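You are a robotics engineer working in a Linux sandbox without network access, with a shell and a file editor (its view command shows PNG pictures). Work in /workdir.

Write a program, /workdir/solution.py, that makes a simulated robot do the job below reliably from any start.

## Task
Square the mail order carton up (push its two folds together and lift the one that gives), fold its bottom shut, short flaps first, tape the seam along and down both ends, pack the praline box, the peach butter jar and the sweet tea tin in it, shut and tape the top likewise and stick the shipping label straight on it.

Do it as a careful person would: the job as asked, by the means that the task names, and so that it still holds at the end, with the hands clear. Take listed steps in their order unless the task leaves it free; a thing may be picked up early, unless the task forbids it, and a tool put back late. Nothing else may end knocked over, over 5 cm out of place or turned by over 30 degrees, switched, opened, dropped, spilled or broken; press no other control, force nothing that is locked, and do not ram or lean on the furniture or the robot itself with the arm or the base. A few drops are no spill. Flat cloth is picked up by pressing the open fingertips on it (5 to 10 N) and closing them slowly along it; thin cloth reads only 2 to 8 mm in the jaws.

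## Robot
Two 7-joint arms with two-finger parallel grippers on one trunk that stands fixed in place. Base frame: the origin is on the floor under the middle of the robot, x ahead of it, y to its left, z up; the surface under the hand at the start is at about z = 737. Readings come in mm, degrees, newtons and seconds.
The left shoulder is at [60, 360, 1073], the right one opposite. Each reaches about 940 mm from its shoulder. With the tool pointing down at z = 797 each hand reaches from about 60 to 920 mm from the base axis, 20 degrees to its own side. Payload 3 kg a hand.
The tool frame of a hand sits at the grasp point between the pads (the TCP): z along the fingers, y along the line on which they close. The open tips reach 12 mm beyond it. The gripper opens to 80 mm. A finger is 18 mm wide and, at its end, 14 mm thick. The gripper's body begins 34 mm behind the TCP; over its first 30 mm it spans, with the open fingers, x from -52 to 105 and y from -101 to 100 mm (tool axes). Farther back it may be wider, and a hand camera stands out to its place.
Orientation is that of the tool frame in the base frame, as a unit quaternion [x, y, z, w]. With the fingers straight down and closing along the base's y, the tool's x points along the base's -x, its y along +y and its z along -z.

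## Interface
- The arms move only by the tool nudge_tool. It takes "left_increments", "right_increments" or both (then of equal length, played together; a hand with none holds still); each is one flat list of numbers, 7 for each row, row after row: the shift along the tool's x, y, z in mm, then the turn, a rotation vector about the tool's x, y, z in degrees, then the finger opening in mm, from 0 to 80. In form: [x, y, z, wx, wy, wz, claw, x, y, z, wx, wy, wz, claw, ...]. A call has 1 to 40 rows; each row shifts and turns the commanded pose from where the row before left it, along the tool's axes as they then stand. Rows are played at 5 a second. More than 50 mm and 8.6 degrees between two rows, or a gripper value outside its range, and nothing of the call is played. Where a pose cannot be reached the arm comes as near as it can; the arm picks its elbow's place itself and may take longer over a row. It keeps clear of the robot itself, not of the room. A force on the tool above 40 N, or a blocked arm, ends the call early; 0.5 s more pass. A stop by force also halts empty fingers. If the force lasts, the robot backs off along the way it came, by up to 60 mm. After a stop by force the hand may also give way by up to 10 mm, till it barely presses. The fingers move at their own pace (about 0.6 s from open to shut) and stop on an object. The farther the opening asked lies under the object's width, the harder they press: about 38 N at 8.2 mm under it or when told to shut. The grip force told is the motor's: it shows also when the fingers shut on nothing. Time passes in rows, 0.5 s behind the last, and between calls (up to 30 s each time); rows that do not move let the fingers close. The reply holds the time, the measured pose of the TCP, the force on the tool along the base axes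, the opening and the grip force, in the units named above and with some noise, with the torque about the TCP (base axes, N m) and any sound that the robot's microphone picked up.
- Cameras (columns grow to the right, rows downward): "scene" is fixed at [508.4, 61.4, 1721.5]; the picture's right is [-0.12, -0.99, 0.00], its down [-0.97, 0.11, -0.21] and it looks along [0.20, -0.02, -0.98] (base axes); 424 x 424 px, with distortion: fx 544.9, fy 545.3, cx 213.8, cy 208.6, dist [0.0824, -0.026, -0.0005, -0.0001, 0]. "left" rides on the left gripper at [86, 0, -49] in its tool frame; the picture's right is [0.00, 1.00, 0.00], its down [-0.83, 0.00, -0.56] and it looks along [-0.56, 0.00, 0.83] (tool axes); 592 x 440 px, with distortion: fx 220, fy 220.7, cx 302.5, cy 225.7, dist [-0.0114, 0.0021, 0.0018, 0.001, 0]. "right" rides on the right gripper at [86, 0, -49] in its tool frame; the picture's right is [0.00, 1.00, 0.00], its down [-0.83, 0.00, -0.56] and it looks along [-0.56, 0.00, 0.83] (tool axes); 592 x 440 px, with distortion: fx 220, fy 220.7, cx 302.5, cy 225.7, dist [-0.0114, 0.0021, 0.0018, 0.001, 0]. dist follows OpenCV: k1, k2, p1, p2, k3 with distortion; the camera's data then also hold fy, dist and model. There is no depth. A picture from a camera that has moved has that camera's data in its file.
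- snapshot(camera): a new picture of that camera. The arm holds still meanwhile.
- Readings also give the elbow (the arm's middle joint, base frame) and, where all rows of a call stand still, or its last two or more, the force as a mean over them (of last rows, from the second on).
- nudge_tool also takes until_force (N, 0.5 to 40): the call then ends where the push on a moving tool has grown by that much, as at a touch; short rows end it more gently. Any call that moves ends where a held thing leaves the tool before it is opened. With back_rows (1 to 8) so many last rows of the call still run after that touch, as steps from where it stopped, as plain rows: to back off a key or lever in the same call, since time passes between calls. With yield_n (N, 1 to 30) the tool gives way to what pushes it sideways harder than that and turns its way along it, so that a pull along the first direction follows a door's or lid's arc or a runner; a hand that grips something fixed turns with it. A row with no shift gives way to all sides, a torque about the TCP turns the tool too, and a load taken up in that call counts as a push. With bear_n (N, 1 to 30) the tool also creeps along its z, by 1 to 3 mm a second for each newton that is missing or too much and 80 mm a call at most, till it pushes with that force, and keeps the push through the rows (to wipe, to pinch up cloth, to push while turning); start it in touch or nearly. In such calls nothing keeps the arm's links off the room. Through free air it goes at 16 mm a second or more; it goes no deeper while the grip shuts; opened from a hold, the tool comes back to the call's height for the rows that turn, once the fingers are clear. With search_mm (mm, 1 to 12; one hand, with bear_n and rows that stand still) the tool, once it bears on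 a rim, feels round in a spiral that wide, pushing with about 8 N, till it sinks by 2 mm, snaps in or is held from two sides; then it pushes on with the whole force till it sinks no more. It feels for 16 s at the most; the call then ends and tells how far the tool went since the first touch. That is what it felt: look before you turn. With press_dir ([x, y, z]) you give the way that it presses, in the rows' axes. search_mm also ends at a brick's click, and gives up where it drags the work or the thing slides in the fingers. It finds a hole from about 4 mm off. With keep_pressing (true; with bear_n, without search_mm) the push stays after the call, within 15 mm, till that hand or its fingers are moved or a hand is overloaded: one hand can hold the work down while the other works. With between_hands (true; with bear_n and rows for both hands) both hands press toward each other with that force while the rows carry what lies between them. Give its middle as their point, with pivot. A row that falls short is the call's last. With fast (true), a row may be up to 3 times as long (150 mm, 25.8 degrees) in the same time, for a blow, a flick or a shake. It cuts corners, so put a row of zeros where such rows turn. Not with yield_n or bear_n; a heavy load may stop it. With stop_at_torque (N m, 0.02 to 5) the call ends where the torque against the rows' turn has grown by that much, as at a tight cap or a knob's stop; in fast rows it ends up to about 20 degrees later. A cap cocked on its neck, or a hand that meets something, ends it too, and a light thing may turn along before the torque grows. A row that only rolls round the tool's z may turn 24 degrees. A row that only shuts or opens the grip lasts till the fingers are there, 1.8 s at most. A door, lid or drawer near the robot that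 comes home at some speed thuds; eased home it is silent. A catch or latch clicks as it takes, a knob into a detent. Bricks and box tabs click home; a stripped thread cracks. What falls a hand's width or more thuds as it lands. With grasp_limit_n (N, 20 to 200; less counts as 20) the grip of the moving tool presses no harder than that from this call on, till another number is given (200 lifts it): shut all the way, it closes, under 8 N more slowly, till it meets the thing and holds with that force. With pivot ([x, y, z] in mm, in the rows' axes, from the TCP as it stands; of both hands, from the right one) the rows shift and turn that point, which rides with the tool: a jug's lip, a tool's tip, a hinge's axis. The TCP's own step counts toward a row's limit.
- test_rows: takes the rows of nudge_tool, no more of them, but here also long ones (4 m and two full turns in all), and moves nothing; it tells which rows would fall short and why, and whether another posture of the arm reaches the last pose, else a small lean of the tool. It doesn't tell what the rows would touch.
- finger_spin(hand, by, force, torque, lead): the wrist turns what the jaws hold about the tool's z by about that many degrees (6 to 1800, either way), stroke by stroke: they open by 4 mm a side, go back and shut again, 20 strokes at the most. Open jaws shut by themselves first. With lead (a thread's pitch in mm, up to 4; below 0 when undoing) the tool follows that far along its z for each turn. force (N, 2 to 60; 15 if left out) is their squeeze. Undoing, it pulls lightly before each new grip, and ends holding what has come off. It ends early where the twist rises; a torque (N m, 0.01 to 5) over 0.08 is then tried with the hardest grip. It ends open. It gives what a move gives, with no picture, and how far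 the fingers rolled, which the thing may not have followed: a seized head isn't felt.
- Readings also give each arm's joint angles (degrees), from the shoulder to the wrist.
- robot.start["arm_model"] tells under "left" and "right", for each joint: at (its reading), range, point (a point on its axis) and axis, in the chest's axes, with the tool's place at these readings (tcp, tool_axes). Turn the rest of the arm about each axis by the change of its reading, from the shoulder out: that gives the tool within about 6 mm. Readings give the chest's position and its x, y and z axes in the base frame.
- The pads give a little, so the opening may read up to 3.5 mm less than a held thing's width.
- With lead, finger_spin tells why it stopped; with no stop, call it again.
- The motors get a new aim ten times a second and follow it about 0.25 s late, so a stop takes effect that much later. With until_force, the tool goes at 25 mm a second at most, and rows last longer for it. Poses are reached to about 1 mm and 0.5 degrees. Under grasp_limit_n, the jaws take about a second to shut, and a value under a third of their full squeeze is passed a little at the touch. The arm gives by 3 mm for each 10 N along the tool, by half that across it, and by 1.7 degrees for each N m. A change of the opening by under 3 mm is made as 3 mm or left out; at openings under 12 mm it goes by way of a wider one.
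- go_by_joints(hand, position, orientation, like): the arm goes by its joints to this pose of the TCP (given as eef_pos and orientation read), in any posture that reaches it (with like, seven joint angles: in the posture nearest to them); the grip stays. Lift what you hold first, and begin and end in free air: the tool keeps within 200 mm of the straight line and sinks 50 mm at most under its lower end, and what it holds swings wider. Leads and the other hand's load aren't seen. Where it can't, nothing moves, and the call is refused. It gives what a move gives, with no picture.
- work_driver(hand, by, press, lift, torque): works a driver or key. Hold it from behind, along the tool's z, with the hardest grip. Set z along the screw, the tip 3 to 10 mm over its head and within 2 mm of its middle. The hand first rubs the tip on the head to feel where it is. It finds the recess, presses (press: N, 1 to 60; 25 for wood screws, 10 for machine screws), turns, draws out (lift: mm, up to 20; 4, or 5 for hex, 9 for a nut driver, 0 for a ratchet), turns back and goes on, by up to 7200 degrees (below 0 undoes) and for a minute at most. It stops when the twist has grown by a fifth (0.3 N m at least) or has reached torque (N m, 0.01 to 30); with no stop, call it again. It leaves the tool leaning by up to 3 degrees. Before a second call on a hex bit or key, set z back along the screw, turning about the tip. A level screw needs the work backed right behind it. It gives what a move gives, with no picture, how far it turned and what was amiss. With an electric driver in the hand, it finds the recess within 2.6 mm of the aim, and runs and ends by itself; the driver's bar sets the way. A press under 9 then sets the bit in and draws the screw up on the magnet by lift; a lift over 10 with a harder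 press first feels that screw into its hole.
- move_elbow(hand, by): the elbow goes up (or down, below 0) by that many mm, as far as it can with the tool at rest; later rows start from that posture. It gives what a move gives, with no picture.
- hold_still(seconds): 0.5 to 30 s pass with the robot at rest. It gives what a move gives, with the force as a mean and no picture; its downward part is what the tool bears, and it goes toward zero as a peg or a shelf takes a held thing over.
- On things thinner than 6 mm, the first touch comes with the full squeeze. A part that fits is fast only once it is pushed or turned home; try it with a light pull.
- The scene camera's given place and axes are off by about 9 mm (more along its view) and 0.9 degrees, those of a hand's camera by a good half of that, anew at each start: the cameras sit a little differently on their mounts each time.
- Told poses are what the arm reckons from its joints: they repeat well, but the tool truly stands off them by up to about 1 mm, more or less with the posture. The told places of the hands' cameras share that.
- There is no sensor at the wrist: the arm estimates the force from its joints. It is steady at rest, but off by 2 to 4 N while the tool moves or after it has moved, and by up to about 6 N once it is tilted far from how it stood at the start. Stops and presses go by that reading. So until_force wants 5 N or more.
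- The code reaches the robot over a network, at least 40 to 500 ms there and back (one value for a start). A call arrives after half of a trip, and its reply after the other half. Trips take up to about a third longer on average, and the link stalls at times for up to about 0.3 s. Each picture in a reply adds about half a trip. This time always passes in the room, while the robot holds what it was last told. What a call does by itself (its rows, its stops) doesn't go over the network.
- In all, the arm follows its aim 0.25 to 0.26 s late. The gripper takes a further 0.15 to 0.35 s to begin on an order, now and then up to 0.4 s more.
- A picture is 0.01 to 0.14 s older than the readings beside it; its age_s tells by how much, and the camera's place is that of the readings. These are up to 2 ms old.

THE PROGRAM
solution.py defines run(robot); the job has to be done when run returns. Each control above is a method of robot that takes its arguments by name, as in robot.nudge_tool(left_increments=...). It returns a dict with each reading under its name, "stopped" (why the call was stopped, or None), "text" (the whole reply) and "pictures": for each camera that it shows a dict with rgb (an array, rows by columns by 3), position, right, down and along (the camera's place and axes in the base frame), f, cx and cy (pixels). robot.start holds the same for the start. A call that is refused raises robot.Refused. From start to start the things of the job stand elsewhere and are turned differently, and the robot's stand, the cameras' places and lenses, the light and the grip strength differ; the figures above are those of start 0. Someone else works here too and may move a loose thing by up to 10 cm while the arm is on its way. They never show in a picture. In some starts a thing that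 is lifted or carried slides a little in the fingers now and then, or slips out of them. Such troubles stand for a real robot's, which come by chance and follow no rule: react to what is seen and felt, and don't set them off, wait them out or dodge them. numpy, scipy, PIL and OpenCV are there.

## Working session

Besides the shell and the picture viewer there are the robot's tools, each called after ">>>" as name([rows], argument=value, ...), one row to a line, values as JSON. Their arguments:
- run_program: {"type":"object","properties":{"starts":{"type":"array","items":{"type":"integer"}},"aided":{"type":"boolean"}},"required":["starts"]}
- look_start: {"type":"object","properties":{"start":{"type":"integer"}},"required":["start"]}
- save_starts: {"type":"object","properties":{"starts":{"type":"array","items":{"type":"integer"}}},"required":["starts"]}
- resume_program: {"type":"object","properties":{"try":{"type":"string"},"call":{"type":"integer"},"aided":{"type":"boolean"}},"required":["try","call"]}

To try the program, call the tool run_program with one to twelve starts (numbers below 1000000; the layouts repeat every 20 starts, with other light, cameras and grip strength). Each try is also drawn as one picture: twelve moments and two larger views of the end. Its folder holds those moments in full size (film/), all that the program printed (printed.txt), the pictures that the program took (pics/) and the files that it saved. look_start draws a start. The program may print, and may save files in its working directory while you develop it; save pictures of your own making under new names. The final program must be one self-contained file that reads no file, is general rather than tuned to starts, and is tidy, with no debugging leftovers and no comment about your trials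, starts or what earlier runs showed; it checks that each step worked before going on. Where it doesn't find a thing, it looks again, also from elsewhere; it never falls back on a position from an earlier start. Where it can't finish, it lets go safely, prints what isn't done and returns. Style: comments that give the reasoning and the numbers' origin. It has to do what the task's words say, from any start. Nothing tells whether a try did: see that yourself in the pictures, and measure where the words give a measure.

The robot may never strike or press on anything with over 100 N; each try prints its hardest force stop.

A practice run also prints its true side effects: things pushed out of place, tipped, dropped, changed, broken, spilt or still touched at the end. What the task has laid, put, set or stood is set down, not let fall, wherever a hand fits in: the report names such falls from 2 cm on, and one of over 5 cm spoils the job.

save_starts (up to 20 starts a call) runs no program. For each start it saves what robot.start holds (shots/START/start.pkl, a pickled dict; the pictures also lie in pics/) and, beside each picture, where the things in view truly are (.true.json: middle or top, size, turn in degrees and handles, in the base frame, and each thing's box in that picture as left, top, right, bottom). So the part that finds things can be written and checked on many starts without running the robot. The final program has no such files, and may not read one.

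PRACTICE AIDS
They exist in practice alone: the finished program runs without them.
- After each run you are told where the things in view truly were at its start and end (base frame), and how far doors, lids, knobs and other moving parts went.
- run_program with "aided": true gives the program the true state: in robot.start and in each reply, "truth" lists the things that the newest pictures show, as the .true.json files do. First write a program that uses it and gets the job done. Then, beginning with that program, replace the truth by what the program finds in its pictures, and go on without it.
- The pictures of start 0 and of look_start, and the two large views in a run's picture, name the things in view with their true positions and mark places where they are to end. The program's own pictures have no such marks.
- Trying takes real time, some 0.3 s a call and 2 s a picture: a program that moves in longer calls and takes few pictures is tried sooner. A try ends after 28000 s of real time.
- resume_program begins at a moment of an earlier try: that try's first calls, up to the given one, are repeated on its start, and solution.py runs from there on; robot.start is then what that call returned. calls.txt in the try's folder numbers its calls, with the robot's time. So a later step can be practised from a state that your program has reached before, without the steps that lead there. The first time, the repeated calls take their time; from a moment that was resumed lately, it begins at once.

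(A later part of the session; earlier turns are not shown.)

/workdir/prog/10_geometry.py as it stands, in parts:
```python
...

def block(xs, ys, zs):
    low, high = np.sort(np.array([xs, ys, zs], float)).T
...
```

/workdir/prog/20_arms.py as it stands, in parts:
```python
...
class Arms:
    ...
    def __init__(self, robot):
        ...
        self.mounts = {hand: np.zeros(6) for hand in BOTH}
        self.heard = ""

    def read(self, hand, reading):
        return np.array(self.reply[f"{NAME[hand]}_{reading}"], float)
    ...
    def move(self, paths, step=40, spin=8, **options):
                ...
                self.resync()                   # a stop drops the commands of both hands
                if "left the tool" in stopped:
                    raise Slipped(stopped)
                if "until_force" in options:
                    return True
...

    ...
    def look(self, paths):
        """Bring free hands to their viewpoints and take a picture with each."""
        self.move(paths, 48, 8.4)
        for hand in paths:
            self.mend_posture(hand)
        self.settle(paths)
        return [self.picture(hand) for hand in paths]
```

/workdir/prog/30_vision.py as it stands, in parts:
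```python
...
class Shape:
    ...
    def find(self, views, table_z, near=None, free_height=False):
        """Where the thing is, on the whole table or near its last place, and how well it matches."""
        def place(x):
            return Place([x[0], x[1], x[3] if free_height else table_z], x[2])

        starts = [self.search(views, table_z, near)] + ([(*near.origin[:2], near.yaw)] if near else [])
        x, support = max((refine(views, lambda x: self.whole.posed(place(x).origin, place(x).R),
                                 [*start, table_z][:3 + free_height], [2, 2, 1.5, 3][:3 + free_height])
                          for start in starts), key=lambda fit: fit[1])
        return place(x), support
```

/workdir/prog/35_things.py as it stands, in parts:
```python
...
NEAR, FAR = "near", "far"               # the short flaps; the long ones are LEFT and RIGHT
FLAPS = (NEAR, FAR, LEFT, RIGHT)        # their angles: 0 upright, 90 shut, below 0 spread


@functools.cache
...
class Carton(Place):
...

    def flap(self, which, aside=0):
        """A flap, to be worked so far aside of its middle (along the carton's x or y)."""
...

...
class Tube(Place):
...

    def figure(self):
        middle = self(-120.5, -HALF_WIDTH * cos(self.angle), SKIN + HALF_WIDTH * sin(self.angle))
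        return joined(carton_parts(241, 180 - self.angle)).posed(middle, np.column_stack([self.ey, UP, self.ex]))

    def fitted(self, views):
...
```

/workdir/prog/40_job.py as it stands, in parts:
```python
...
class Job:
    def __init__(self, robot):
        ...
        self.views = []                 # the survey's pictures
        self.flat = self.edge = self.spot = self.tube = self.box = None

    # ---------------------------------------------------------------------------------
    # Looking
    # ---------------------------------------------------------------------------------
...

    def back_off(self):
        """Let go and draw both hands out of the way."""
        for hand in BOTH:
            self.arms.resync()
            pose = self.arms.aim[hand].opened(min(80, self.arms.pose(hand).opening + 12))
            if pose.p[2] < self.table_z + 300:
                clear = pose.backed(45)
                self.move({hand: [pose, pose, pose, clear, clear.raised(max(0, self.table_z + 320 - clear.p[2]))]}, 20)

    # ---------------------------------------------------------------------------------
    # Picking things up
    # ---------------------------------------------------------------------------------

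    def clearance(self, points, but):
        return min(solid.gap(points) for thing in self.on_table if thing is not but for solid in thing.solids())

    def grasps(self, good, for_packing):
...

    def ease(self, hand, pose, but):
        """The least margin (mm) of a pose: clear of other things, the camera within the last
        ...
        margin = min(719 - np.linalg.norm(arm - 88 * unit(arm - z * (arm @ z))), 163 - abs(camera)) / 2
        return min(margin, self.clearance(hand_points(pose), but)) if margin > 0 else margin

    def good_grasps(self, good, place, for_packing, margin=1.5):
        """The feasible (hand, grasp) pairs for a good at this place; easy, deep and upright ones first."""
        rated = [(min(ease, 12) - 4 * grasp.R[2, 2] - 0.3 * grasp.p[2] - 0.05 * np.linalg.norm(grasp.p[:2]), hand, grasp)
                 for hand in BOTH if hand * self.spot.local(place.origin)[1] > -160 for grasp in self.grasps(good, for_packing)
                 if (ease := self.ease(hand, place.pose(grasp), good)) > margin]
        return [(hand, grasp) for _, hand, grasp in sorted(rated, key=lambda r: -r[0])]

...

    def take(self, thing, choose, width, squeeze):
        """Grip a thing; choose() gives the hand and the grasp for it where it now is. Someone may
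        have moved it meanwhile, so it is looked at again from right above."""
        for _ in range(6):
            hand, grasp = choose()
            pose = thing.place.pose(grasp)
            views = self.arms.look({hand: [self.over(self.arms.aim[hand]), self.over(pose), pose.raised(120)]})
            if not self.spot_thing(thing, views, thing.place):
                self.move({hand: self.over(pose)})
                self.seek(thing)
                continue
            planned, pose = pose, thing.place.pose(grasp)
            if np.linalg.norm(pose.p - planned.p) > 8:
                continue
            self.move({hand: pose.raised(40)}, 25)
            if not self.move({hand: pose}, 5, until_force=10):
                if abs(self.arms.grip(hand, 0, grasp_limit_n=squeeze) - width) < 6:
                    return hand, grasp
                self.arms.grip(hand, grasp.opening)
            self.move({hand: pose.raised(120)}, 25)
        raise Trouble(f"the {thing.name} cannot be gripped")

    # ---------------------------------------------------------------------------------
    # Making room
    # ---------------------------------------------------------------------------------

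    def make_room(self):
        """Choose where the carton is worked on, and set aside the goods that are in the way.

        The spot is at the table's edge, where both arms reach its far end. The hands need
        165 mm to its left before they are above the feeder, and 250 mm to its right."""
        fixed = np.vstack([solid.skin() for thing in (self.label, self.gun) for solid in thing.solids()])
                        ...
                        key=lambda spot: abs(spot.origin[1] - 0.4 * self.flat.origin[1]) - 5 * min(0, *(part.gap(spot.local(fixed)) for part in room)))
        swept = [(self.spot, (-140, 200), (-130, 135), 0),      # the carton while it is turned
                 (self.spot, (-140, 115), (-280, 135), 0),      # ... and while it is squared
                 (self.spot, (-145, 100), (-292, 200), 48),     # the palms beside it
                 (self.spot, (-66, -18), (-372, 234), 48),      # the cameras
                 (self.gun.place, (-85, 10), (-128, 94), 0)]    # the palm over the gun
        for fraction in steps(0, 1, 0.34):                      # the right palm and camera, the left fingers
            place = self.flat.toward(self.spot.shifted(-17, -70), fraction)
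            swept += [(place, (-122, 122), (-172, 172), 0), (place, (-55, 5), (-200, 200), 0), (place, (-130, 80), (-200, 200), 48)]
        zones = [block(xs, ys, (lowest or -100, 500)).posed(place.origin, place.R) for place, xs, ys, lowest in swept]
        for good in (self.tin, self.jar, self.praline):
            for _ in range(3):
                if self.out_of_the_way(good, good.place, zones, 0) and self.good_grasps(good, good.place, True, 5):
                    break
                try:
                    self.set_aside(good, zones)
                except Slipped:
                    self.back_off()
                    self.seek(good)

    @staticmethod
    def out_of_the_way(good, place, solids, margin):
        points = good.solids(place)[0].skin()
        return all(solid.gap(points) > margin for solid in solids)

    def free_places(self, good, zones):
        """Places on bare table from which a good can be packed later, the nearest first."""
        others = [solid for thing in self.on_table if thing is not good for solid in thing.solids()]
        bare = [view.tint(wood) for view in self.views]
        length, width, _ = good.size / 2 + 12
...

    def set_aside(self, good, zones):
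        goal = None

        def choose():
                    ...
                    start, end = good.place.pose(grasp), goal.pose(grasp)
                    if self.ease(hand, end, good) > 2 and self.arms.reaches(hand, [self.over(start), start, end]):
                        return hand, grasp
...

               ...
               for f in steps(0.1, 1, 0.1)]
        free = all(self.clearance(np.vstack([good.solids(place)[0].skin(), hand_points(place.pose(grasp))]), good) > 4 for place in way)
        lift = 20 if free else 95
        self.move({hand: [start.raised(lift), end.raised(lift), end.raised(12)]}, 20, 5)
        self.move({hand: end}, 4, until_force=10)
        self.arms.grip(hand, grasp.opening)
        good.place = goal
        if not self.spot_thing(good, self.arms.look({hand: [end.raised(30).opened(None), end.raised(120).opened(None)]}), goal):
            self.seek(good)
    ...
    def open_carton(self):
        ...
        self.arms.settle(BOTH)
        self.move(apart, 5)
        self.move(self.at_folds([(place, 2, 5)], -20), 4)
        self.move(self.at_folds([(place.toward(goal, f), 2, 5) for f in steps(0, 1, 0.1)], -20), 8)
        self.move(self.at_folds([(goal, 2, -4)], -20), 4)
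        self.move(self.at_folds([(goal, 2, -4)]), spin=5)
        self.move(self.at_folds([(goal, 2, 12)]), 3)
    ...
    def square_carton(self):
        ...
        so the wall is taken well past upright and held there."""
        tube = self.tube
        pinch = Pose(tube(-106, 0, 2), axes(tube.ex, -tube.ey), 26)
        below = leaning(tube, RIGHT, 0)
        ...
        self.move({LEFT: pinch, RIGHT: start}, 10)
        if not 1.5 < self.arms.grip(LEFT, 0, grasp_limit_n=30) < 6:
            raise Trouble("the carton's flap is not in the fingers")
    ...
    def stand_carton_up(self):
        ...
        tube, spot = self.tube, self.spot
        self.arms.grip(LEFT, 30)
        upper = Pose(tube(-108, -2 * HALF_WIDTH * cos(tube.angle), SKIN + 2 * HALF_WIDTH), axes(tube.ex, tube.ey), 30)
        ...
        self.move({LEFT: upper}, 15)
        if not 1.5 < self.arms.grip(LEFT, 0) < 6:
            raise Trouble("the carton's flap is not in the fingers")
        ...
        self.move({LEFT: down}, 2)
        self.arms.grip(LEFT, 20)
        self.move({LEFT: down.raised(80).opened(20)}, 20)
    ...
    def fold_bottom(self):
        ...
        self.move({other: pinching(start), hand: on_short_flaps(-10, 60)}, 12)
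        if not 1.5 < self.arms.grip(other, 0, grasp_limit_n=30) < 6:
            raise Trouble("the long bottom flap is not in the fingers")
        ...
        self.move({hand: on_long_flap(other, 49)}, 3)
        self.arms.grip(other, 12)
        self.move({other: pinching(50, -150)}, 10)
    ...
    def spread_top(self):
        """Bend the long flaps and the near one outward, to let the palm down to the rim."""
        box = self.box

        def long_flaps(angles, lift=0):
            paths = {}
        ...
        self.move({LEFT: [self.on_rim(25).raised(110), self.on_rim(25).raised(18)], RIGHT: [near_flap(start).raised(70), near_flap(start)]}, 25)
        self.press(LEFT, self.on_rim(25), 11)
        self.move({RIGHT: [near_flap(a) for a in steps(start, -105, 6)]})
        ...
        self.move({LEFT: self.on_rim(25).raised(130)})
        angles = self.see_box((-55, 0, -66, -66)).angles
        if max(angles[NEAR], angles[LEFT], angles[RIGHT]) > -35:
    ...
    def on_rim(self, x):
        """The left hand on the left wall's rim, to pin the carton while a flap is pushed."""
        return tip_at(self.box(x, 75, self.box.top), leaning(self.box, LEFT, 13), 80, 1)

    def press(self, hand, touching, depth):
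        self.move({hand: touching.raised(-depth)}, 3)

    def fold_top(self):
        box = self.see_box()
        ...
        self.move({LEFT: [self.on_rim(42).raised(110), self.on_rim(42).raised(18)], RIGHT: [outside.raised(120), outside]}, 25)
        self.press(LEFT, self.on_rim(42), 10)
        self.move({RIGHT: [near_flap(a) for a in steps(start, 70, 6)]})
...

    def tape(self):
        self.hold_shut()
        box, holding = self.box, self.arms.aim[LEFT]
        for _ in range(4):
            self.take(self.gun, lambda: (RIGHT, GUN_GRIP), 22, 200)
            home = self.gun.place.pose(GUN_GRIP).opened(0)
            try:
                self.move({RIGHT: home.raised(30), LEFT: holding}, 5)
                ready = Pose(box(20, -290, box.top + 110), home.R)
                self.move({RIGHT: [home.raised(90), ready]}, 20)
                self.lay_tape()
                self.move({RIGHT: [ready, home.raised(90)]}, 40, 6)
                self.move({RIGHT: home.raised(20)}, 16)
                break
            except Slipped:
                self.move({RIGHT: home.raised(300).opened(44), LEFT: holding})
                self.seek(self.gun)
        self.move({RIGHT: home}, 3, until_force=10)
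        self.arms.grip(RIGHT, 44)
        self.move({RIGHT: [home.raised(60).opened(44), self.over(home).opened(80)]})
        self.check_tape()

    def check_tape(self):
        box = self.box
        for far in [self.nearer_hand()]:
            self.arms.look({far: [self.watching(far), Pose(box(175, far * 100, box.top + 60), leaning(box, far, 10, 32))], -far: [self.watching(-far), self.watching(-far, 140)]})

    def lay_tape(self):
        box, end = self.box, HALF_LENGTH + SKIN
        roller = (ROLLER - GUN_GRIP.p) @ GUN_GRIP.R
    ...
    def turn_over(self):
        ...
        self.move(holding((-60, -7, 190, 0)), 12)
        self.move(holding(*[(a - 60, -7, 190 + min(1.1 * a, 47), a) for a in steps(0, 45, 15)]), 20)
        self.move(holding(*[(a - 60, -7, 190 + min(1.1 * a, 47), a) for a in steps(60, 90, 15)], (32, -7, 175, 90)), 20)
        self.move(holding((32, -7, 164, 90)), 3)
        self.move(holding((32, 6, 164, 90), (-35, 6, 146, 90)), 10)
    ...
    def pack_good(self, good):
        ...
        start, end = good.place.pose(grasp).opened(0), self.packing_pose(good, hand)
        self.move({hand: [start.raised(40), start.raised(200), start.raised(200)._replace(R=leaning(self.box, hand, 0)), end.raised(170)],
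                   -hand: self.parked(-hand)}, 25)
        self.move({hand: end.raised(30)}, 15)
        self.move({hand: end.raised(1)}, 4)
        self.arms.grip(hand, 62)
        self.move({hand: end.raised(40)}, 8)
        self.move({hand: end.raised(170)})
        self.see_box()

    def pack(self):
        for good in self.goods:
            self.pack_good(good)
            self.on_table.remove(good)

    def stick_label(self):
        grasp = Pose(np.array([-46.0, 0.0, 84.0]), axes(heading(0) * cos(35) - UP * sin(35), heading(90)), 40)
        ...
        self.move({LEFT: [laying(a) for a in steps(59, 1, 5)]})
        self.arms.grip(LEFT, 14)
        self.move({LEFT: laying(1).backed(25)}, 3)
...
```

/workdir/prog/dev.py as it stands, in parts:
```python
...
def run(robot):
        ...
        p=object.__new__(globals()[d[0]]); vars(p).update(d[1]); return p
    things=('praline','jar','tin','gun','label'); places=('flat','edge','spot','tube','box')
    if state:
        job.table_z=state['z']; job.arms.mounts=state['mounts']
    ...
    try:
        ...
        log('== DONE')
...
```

View /workdir/tmp/a.png

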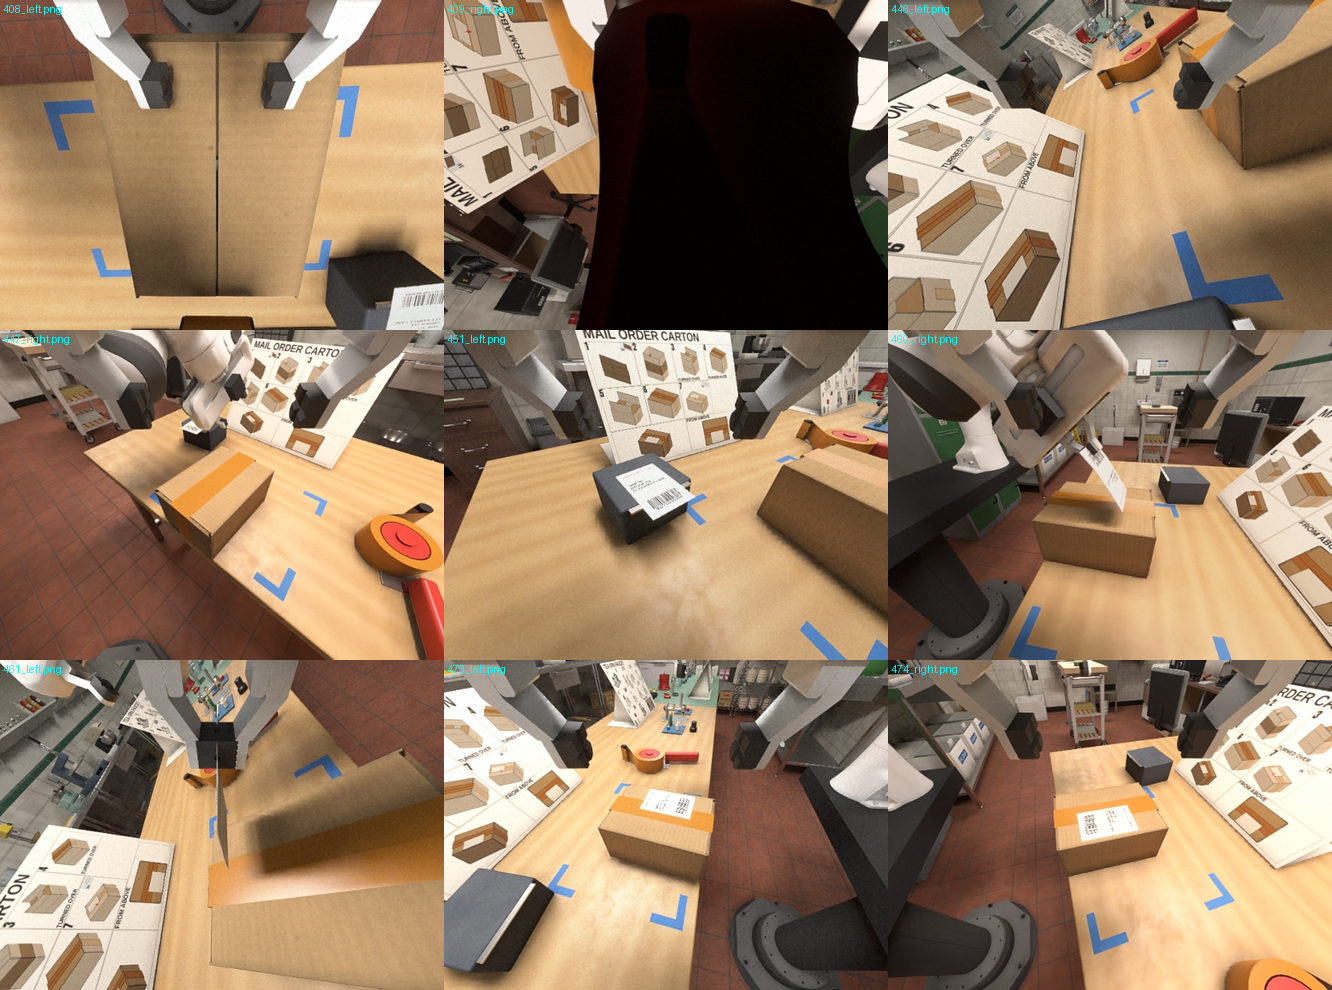

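```bash
cd /workdir && export OMP_NUM_THREADS=1 && cp -r prog tmp/prog_056 && cat > tmp/p.py <<'EOF'
import sys; sys.path.insert(0,'/workdir/tools')
from ed import *
# ---- arms
sub('''        self.heard = ""

    def read(''','''        self.held = {}                  # the width of what each hand holds
        self.heard = ""

    def read(''')
method('call','''
    def lag(self, hand):
        """How far a hand is pushed off its aim: about 1 mm for 1.8 N, and far steadier than the
        force reading."""
        return self.pose(hand).p - self.aim[hand].p

    def call(self, control, **arguments):
        self.reply = getattr(self.robot, control)(**arguments)
        self.heard += str(self.reply.get("heard") or "")
        for hand, width in list(self.held.items()):
            if self.pose(hand).opening < width / 3 or "left the tool" in str(self.reply["stopped"]):
                del self.held[hand]
                self.resync()
                raise Slipped(f"it has slipped out of the {NAME[hand]} hand")
''')
sub('''                if "left the tool" in stopped:
                    raise Slipped(stopped)
''','')
method('grip','''
    def grip(self, hand, force, least, most):
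        """Shut the fingers; tells whether they stop on something of the expected width."""
        self.move({hand: [self.aim[hand].opened(0)] * 3}, grasp_limit_n=force)
        if least < self.pose(hand).opening < most:
            self.held[hand] = self.pose(hand).opening
        return hand in self.held

    def release(self, hand, opening):
        self.held.pop(hand, None)
        self.move({hand: [self.aim[hand].opened(opening)] * 3})

    def press(self, hand, touching, depth):
        """Bear down on what lies about at this pose, so that the arm gives by depth."""
        self.move({hand: touching.raised(-depth / 2)}, 3)
        self.move({hand: self.aim[hand].raised(self.lag(hand)[2] - depth)}, 3)
''')
sub("self.press(","self.arms.press(",0)
sub('''    def press(self, hand, touching, depth):
        self.move({hand: touching.raised(-depth)}, 3)

''','')
sub("if not 1.5 < self.arms.grip(LEFT, 0, grasp_limit_n=30) < 6:","if not self.arms.grip(LEFT, 30, 1.5, 6):")
sub("if not 1.5 < self.arms.grip(other, 0, grasp_limit_n=30) < 6:","if not self.arms.grip(other, 30, 1.5, 6):")
sub("if not 1.5 < self.arms.grip(LEFT, 0) < 6:","if not self.arms.grip(LEFT, 30, 1.5, 6):")
sub("self.arms.grip(LEFT, 0)","self.arms.grip(LEFT, 200, -1, 2)")
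for a in ("LEFT, 30)","LEFT, 20)","other, 12)","RIGHT, 44)","hand, 62)","LEFT, 14)"): sub("self.arms.grip("+a,"self.arms.release("+a)
sub("return tip_at(self.box(x, 75, self.box.top), leaning","return tip_at(self.box(x, 75, self.box.top + 7), leaning")
sub("self.on_rim(25), 11","self.on_rim(25), 15"); sub("self.on_rim(42), 10","self.on_rim(42), 14")
# ---- job
sub('''        self.flat = self.edge = self.spot = self.tube = self.box = None
''','''        self.flat = self.edge = self.spot = self.tube = self.box = None
        self.gun_home = None
        self.taken_from = {}            # for each hand, the pose at which it took what it carries
''')
method('back_off','''
    def back_off(self):
        """Put back what is carried, let go of the rest and draw both hands out of the way."""
        for hand in (RIGHT, LEFT):
            self.arms.resync()
            origin = self.taken_from.pop(hand, None)
            if origin and hand in self.arms.held:
                self.move({hand: [self.over(self.arms.aim[hand]), self.over(origin), origin.raised(30)]}, 16, 5)
                self.put_down(hand, origin)
            pose = self.arms.aim[hand]
            self.arms.release(hand, min(80, self.arms.pose(hand).opening + 14))
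            if pose.p[2] < self.table_z + 300:
                clear = self.arms.aim[hand].backed(38)
                self.move({hand: [clear, clear.raised(max(0, self.table_z + 320 - clear.p[2]))]}, 16)
        self.move({hand: self.parked(hand) for hand in BOTH})
''')
method('clearance','''
    def obstacles(self, but):
        carton = (self.box or self.tube).figure().blocks if self.tube else []
        return carton + [solid for thing in self.on_table if thing is not but for solid in thing.solids()]

    def clearance(self, points, but):
        return min(solid.gap(points) for solid in self.obstacles(but))
''')
sub('''        others = [solid for thing in self.on_table if thing is not good for solid in thing.solids()]
''','''        others = self.obstacles(good)
''')
sub('''    def flap(self, which, aside=0):''','''    def figure(self):
        return joined(carton_parts(self.hinge, self.corner, list(self.angles.values()))).posed(self.origin, self.R)

    def flap(self, which, aside=0):''')
sub('''        def place(x):
            return Place([x[0], x[1], self.origin[2]], x[2])

        x, support = refine(views, lambda x: joined(carton_parts(self.hinge, x[3], x[4:])).posed(place(x).origin, place(x).R),
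                            start, [2, 2, 1, 2, 3, 3, 3, 3])
        return Carton(place(x), self.hinge, x[4:], x[3]), support
''','''        def carton(x):
            return Carton(Place([x[0], x[1], self.origin[2]], x[2]), self.hinge, x[4:], x[3])

        x, support = refine(views, lambda x: carton(x).figure(), start, [2, 2, 1, 2, 3, 3, 3, 3])
        return carton(x), support
''')
method('take','''
    def take(self, thing, choose, width, squeeze):
        """Grip a thing; choose() gives the hand and the grasp for it where it now is. Someone may
        move it while the hand is on its way, so it is looked at twice on the way down."""
        for _ in range(6):
            hand, grasp = choose()
            pose = thing.place.pose(grasp)
            self.move({hand: [self.over(self.arms.aim[hand]), self.over(pose)]}, 48)
            for height in (120, 35):
                self.move({hand: pose.raised(height)}, 20)
                found = self.spot_thing(thing, self.arms.look({hand: []}), thing.place)
                planned, pose = pose, thing.place.pose(grasp)
                if not found or np.linalg.norm(pose.p - planned.p) > 8:
                    break
            else:
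                if not self.move({hand: [pose.raised(30), pose]}, 5, until_force=10) and self.arms.grip(hand, squeeze, width - 6, width + 6):
                    self.taken_from[hand] = pose.opened(0)
                    return hand, grasp
                self.arms.release(hand, grasp.opening)
            self.move({hand: self.over(planned)}, 25)
            if not self.spot_thing(thing, self.arms.look({hand: []}), thing.place):
                self.seek(thing)
        raise Trouble(f"the {thing.name} cannot be gripped")

    def put_down(self, hand, pose):
        """Lower what the hand holds until it stands, about at this pose, and let go."""
        self.move({hand: pose.raised(-1).opened(0)}, 4, until_force=10)
        self.arms.release(hand, self.arms.held[hand] + 14)
        self.taken_from.pop(hand, None)
        self.move({hand: self.arms.aim[hand].raised(40)}, 10)
''')
sub('''        self.move(paths, 48, 8.4)
        for hand in paths:
            self.mend_posture(hand)
''','''        if any(paths.values()):
            self.move(paths, 48, 8.4)
            for hand in paths:
                self.mend_posture(hand)
''')
sub('''        swept = [(self.spot, (-140, 200), (-130, 135), 0),      # the carton while it is turned
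                 (self.spot, (-140, 115), (-280, 135), 0),      # ... and while it is squared
''','''        self.clear_spot()

    def check_room(self):
        """See whether any goods have been moved, and if so into the hands' way."""
        views = self.arms.look({hand: viewpoint(hand, self.spot(0, hand * 290, 30), 150, 22, 380) for hand in BOTH})
        for good in self.goods:
            if good in self.on_table and not self.spot_thing(good, views, good.place):
                self.seek(good)
        self.clear_spot(-4)

    def clear_spot(self, margin=0):
        swept = [(self.spot, (-140, 200), (-130, 135), 0),      # the carton while it is turned
''')
sub('''        for fraction in steps(0, 1, 0.34):                      # the right palm and camera, the left fingers
''','''        if not self.box:
            swept.append((self.spot, (-140, 115), (-280, 135), 0))      # the carton while it is squared
        for fraction in () if self.tube else steps(0, 1, 0.34):         # the flat carton and the hands on it
''')
sub('''        for good in (self.tin, self.jar, self.praline):
            for _ in range(3):
                if self.out_of_the_way(good, good.place, zones, 0) and self.good_grasps(good, good.place, True, 5):
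                    break
                try:
                    self.set_aside(good, zones)
                except Slipped:
                    self.back_off()
                    self.seek(good)
''','''        for good in (self.tin, self.jar, self.praline):
            if good in self.on_table and not (self.out_of_the_way(good, good.place, zones, margin)
                                              and self.good_grasps(good, good.place, True, 5 + margin / 2)):
                self.set_aside(good, zones)
''')
sub('''        self.move({hand: end}, 4, until_force=10)
        self.arms.grip(hand, grasp.opening)
        good.place = goal
        if not self.spot_thing(good, self.arms.look({hand: [end.raised(30).opened(None), end.raised(120).opened(None)]}), goal):''','''        self.put_down(hand, end)
        good.place = goal
        self.move({hand: end.raised(120).opened(62)})
        if not self.spot_thing(good, self.arms.look({hand: []}), goal):''')
sub('''        self.move(apart, 5)
        self.move(self.at_folds([(place, 2, 5)], -20), 4)
''','''        self.move(apart, 5)
        if max(self.arms.lag(hand)[2] for hand in BOTH) > 5:
            raise Trouble("the fingers do not get down beside the flat carton")
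        self.move(self.at_folds([(place, 2, 5)], -20), 4)
''')
sub('''        tube = self.tube
        pinch =''','''        self.check_room()
        tube = self.tube
        pinch =''')
sub('''        box = self.box

        def holding(*poses):''','''        self.check_room()
        box = self.box

        def holding(*poses):''')
sub('''        self.move(holding(*[(a - 60, -7, 190 + min(1.1 * a, 47), a) for a in steps(0, 45, 15)]), 20)
        self.move(holding(*[(a - 60, -7, 190 + min(1.1 * a, 47), a) for a in steps(60, 90, 15)], (32, -7, 175, 90)), 20)
''','''        self.move(holding(*[(a - 60, -7, 190 + min(1.1 * a, 47), a) for a in steps(0, 75, 15)]), 20)
        self.move(holding((32, -7, 220, 90), (32, -7, 175, 90)), 15)
''')
method('tape','''
    def tape(self):
        self.hold_shut()
        box, holding = self.box, self.arms.aim[LEFT]
        self.take(self.gun, lambda: (RIGHT, GUN_GRIP), 22, 200)
        self.gun_home = self.gun_home or self.gun.place
        start, home = (place.pose(GUN_GRIP).opened(0) for place in (self.gun.place, self.gun_home))
        self.move({RIGHT: start.raised(30), LEFT: holding}, 5)
        ready = Pose(box(20, -290, box.top + 110), home.R)
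        self.move({RIGHT: [start.raised(90), ready]}, 20)
        self.lay_tape()
        self.move({RIGHT: [ready, home.raised(90)]}, 40, 6)
        self.move({RIGHT: home.raised(20)}, 16)
        self.put_down(RIGHT, home)
        self.gun.place, self.gun_home = self.gun_home, None
        self.move({RIGHT: self.over(home).opened(80)})
        self.check_tape()
''')
method('check_tape','''
    def check_tape(self):
        box, hand = self.box, self.nearer_hand()
        self.arms.look({hand: [self.watching(hand), Pose(box(175, hand * 100, box.top + 60), leaning(box, hand, 10, 32), 0)],
                        -hand: [self.watching(-hand), viewpoint(-hand, box(-60, 0, box.top), 150, 45, 260)]})
        self.move({hand: self.watching(hand) for hand in BOTH})
''')
sub('''[start.raised(40), start.raised(200), start.raised(200)._replace(R=leaning(self.box, hand, 0)), end.raised(170)],
                   -hand: self.parked(-hand)}, 25)
        self.move({hand: end.raised(30)}, 15)
        self.move({hand: end.raised(1)}, 4)
        self.arms.release(hand, 62)
        self.move({hand: end.raised(40)}, 8)
        self.move({hand: end.raised(170)})
        self.see_box()
''','''[start.raised(40), start.raised(160), start.raised(160)._replace(R=leaning(self.box, hand, 0)), end.raised(155)],
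                   -hand: self.parked(-hand)}, 25)
        self.move({hand: end.raised(30)}, 15)
        self.put_down(hand, end.raised(1))
        self.on_table.remove(good)
        self.move({hand: end.raised(170).opened(80)})
        self.arms.look({hand: []})
        self.see_box()
''')
method('pack','''
    def pack(self):
        for good in self.goods:
            if good in self.on_table:
                self.pack_good(good)
''')
# dev: one generic retry after a slip of a good
sub('''            getattr(job,STEPS[stage][1])()
''','''            try: getattr(job,STEPS[stage][1])()
            except Slipped as e:
                log('== SLIP',[f'{x.name}:{x.lineno}' for x in traceback.extract_tb(e.__traceback__)][1:]); save(100+stage); job.back_off()
                if stage not in(1,9): job.seek(job.gun)
                job.check_room(); getattr(job,STEPS[stage][1])()
''')
sub('''    try:
        for stage in range(first,min(LAST+1,len(STEPS))):
            stages[stage]=(stage,spy.n,dict(z=job.table_z,mounts=job.arms.mounts,on=[k for k in things if getattr(job,k) in job.on_table],**{k:pk(getattr(job,k)) for k in places},**{k:pk(getattr(job,k).place) for k in things}))
            pickle.dump(dict(stages=stages),open('dev.pkl','wb'))
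''','''    def save(key):
        stages[key]=(stage,spy.n,dict(z=job.table_z,mounts=job.arms.mounts,on=[k for k in things if getattr(job,k) in job.on_table],**{k:pk(getattr(job,k)) for k in places},**{k:pk(getattr(job,k).place) for k in things}))
        pickle.dump(dict(stages=stages),open('dev.pkl','wb'))
    try:
        for stage in range(first,min(LAST+1,len(STEPS))):
            save(stage)
''')
sub("places=('flat','edge','spot','tube','box')","places=('flat','edge','spot','tube','box','gun_home')")
sub("setattr(job,k,unpk(state[k]))","setattr(job,k,unpk(state.get(k)))")
s=open('/workdir/tools/mock2.py').read()
a=s.index("        def g(s,h,w,**k):"); b=s.index("        G['Arms'].grip=g")
s=s[:a]+"        def g(s,h,*a):\n            grip(s,h,*a); s.held[h]=0; return True\n"+s[b:]
open('/workdir/tools/mock2.py','w').write(s.replace('if g<3: note','if g<0: note'))
EOF
python tmp/p.py && python tools/build.py && python tools/mock2.py | cut -c1-250
```

```text
L0 spot [662, -24] t754 == DONE | aside tin [45,185] 0; aside jar [-11,-66] -30; aside box [0,2] 30; SHORT square_carton:1150 left 26mm 5d q[128,99,-60,114,164,-3,67]; SHORT square_carton:1152 left 41mm 11d q[108,99,-45,96,103,-33,100]; SHORT square_
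L1 spot [655, -51] t783 == DONE | aside tin [5,29] 0; aside jar [-14,-174] 0; aside box [-20,-8] -60; SHORT square_carton:1150 left 8mm 2d q[126,99,-61,109,164,-8,64]; SHORT square_carton:1152 left 43mm 12d q[108,99,-47,90,112,-33,89]; SHORT square_c
L2 spot [666, -5] t761 == DONE | aside tin [-147,236] 0; aside jar [43,-140] 0; aside box [-26,-5] 0; HIT put_down:996 right tape gun -3; HIT put_down:997 right tape gun -7; HIT put_down:999 right tape gun -0
L3 spot [678, 20] t413 == FAILED Trouble('the praline box is out of reach') ['pack:1492', 'pack_good:1478', 'take:975', 'choose:1476'] | aside jar [6,-176] 0; aside box [-25,-42] 0; SHORT lay_tape:1397 right 50mm 5d q[14,71,5,27,69,75,86]; HIT put_do
L4 spot [627, -23] t762 == DONE | aside tin [52,176] 0; aside jar [177,6] 0; aside box [-4,-7] 30; HIT put_down:996 right tape gun -3; HIT put_down:997 right tape gun -7; HIT put_down:999 right tape gun -0
L5 spot [632, 9] t756 == DONE | aside tin [3,22] 0; aside jar [-38,-211] 0; aside box [-43,99] 0; HIT put_down:996 right tape gun -3; HIT put_down:997 right tape gun -7; HIT put_down:999 right tape gun -0; SHORT fold_top:1319 right 5mm 1d q[34,34,-4,
L6 spot [624, -63] t763 == DONE | aside tin [-5,105] 0; aside jar [-3,-40] 0; aside box [-4,19] 30; SHORT square_carton:1150 left 12mm 2d q[131,99,-59,111,164,-8,66]; SHORT square_carton:1152 left 47mm 13d q[113,99,-46,91,113,-33,90]; SHORT square_ca
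L7 spot [627, 99] t739 == DONE | aside tin [1,11] 0; aside jar [16,-175] 0; HIT put_down:996 right tape gun -3; HIT put_down:997 right tape gun -7; HIT put_down:999 right tape gun -0; SHORT stick_label:1505 left 27mm 7d q[36,35,-34,137,0,-33,-66]; SH
L8 spot [632, -35] t738 == DONE | aside tin [5,48] 30; aside jar [-40,-224] 0; SHORT square_carton:1150 left 8mm 1d q[131,99,-59,114,164,-7,66]; SHORT square_carton:1152 left 37mm 11d q[113,99,-45,96,111,-33,93]; SHORT square_carton:1153 left 40mm 11
L9 spot [613, -46] t724 == DONE | aside tin [-98,97] 0; aside jar [81,-3] 0; HIT put_down:996 right tape gun -3; HIT put_down:997 right tape gun -7; HIT put_down:999 right tape gun -0; HIT turn_over:1456 left shipping label -0
L10 spot [624, -62] t760 == DONE | aside tin [-9,40] 0; aside jar [-26,-213] 0; aside box [40,70] -30; HIT put_down:996 right tape gun -3; HIT put_down:997 right tape gun -7; HIT put_down:999 right tape gun -0; SHORT stick_label:1505 left 8mm 2d q[21
L11 spot [631, -18] t744 == DONE | aside jar [-84,-218] 0; aside box [5,31] 0; HIT put_down:996 right tape gun -3; HIT put_down:997 right tape gun -7; HIT put_down:999 right tape gun -0; SHORT fold_top:1319 right 8mm 2d q[30,33,-2,94,-164,-33,105]; S
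L12 spot [666, -65] t757 == DONE | aside tin [24,19] 0; aside jar [10,-170] 0; aside box [-29,12] 0; HIT put_down:996 right tape gun -3; HIT put_down:997 right tape gun -7; HIT put_down:999 right tape gun -0
L13 spot [676, 28] t415 == FAILED Trouble('the praline box is out of reach') ['pack:1492', 'pack_good:1478', 'take:975', 'choose:1476'] | aside jar [7,-167] 0; aside box [-51,19] 0; HIT put_down:996 right tape gun -3; HIT put_down:997 right tape gun 
L14 spot [653, -52] t440 == FAILED Trouble('the praline box is out of reach') ['pack:1492', 'pack_good:1478', 'take:975', 'choose:1476'] | aside tin [-4,51] 0; aside jar [139,-261] 0; aside box [9,2] 30; HIT put_down:996 right tape gun -3; HIT put_do
L15 spot [691, -16] t418 == FAILED Trouble('the praline box is out of reach') ['pack:1492', 'pack_good:1478', 'take:975', 'choose:1476'] | aside jar [-50,-238] 0; aside box [-10,-14] 60; HIT put_down:996 right tape gun -3; HIT put_down:997 right tape
L16 spot [653, -76] t746 == DONE | aside tin [78,166] 0; aside jar [105,-4] 0; HIT put_down:996 right tape gun -3; HIT put_down:997 right tape gun -7; HIT put_down:999 right tape gun -0
L17 spot [648, -73] t737 == DONE | aside tin [5,114] 0; aside jar [166,-18] 0; HIT put_down:996 right tape gun -3; HIT put_down:997 right tape gun -7; HIT put_down:999 right tape gun -0; HIT turn_over:1456 left shipping label -0
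L18 spot [674, -36] t441 == FAILED Trouble('the praline box is out of reach') ['pack:1492', 'pack_good:1478', 'take:975', 'choose:1476'] | aside tin [-32,246] 30; aside jar [139,-215] 0; aside box [-57,5] 0; HIT put_down:996 right tape gun -3; HIT pu
L19 spot [644, -29] t731 == DONE | aside tin [48,46] 0; aside jar [-48,-45] 0; HIT put_down:996 right tape gun -3; HIT put_down:997 right tape gun -7; HIT put_down:999 right tape gun -0; SHORT stick_label:1509 left 2mm 1d q[54,47,-40,124,0,-33,-54]
```

```bash
cd /workdir && export OMP_NUM_THREADS=1 && cat > tmp/p.py <<'EOF'
import sys; sys.path.insert(0,'/workdir/tools')
from ed import *
method('obstacles','''
    def obstacles(self, but, for_packing=False):
        """The blocks that the hands must miss: now, or once the carton stands ready for packing."""
        solids = [solid for thing in self.on_table if thing is not but for solid in thing.solids()]
        carton = Carton(self.box or self.spot, UPRIGHT, SPREAD) if for_packing else self.box or self.tube
        if carton:
            points = carton.local(carton.figure().points)
            solids.append(block(*zip(points.min(0), points.max(0))).posed(carton.origin, carton.R))
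        return solids
''')
sub('''    def clearance(self, points, but):
        return min(solid.gap(points) for solid in self.obstacles(but))

''','')
sub('''def block(xs, ys, zs):''','''def clearance(points, solids):
    return min(solid.gap(points) for solid in solids)


def block(xs, ys, zs):''')
sub("    def ease(self, hand, pose, but):","    @staticmethod\n    def ease(hand, pose, solids):")
sub("self.clearance(hand_points(pose), but))","clearance(hand_points(pose), solids))")
sub("        rated = [(min(ease","        solids = self.obstacles(good, for_packing)\n        rated = [(min(ease")
sub("place.pose(grasp), good)) > margin","place.pose(grasp), solids)) > margin")
sub("        goal = None\n","        goal, solids = None, self.obstacles(good)\n")
sub("self.ease(hand, end, good)","self.ease(hand, end, solids)")
sub("all(self.clearance(np.vstack([good.solids(place)[0].skin(), hand_points(place.pose(grasp))]), good) > 4","all(clearance(np.vstack([good.solids(place)[0].skin(), hand_points(place.pose(grasp))]), solids) > 4")
sub('''        points = good.solids(place)[0].skin()
        return all(solid.gap(points) > margin for solid in solids)''','''        return clearance(good.solids(place)[0].skin(), solids) > margin''')
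sub("below 0 spread\n","below 0 spread\nSPREAD = (-55, 0, -66, -66)             # how they rest while the carton is packed\n")
sub("self.see_box((-55, 0, -66, -66))","self.see_box(SPREAD)")
sub('''        self.check_room()
        tube = self.tube
''','''        self.check_room()
        self.see_tube(BOTH)
        tube = self.tube
''')
s=open('/workdir/tools/mock2.py').read()
open('/workdir/tools/mock2.py','w').write(s.replace("in('take','tape')","in('take','tape','put_')").replace("out=out[:9];","out=[o for o in out if 'aside' not in o or os.environ.get('ASIDE')]; out=list({o.split(':')[0]:o for o in out[::-1]}.values())[::-1][:9];"))
EOF
python tmp/p.py && python tools/build.py && python tools/mock2.py | cut -c1-250
```

```text
L0 spot [662, -24] t756 == DONE | HIT turn_over:1465 left shipping label -1; SHORT stick_label:1514 left 17mm 4d q[-19,35,27,131,0,-33,-109]; SHORT see_box:903 left 127mm 60d q[20,74,49,27,143,-33,-209]
L1 spot [655, -51] t757 == DONE | SHORT see_box:903 right 77mm 20d q[27,29,-8,84,-164,-33,109]; SHORT crease_short_flap:1213 right 185mm 49d q[19,40,-10,53,-164,-33,113]; SHORT fold_top:1328 right 4mm 1d q[28,31,-4,95,-164,-33,105]; SHORT take:986 ri
L2 spot [666, -5] t763 == DONE | 
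L3 spot [678, 20] t737 == DONE | SHORT lay_tape:1406 right 49mm 5d q[14,71,5,27,69,75,86]; SHORT stick_label:1514 left 5mm 1d q[41,50,-35,119,0,-33,-57]
L4 spot [627, -23] t763 == DONE | 
L5 spot [632, 9] t757 == DONE | SHORT see_box:903 right 84mm 22d q[33,31,-9,81,-164,-33,112]; SHORT fold_top:1328 right 5mm 1d q[34,34,-4,92,-164,-33,106]; SHORT take:986 right 163mm 43d q[27,33,-13,67,-164,-33,119]; SHORT tape:1377 right 65mm 20d q[
L6 spot [624, -63] t765 == DONE | SHORT fold_top:1328 right 12mm 1d q[-137,-10,164,150,-36,-7,-21]
L7 spot [627, 99] t740 == DONE | SHORT square_carton:1159 left 2mm 0d q[-56,-31,89,174,-13,-33,-107]; SHORT stick_label:1514 left 27mm 7d q[36,35,-34,137,0,-33,-66]
L8 spot [632, -35] t739 == DONE | 
L9 spot [613, -46] t744 == DONE | HIT turn_over:1465 left shipping label -0
L10 spot [624, -62] t761 == DONE | SHORT stick_label:1514 left 8mm 2d q[21,52,-7,108,0,-33,-82]
L11 spot [631, -18] t746 == DONE | SHORT see_box:903 right 80mm 21d q[31,28,-9,85,-164,-33,110]; SHORT crease_short_flap:1213 right 171mm 45d q[24,37,-11,59,-164,-33,115]; SHORT fold_top:1328 right 8mm 2d q[30,33,-2,94,-164,-33,105]; SHORT take:986 r
L12 spot [666, -65] t758 == DONE | 
L13 spot [676, 28] t741 == DONE | SHORT stick_label:1514 left 4mm 1d q[20,44,-14,115,0,-33,-77]
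L14 spot [653, -52] t761 == DONE | 
L15 spot [691, -16] t742 == DONE | 
L16 spot [653, -76] t747 == DONE | 
L17 spot [648, -73] t738 == DONE | HIT turn_over:1465 left shipping label -0
L18 spot [674, -36] t767 == DONE | SHORT stick_label:1514 left 10mm 3d q[6,44,6,116,0,-33,-95]
L19 spot [644, -29] t733 == DONE | SHORT stick_label:1518 left 2mm 1d q[54,47,-40,124,0,-33,-54]
```

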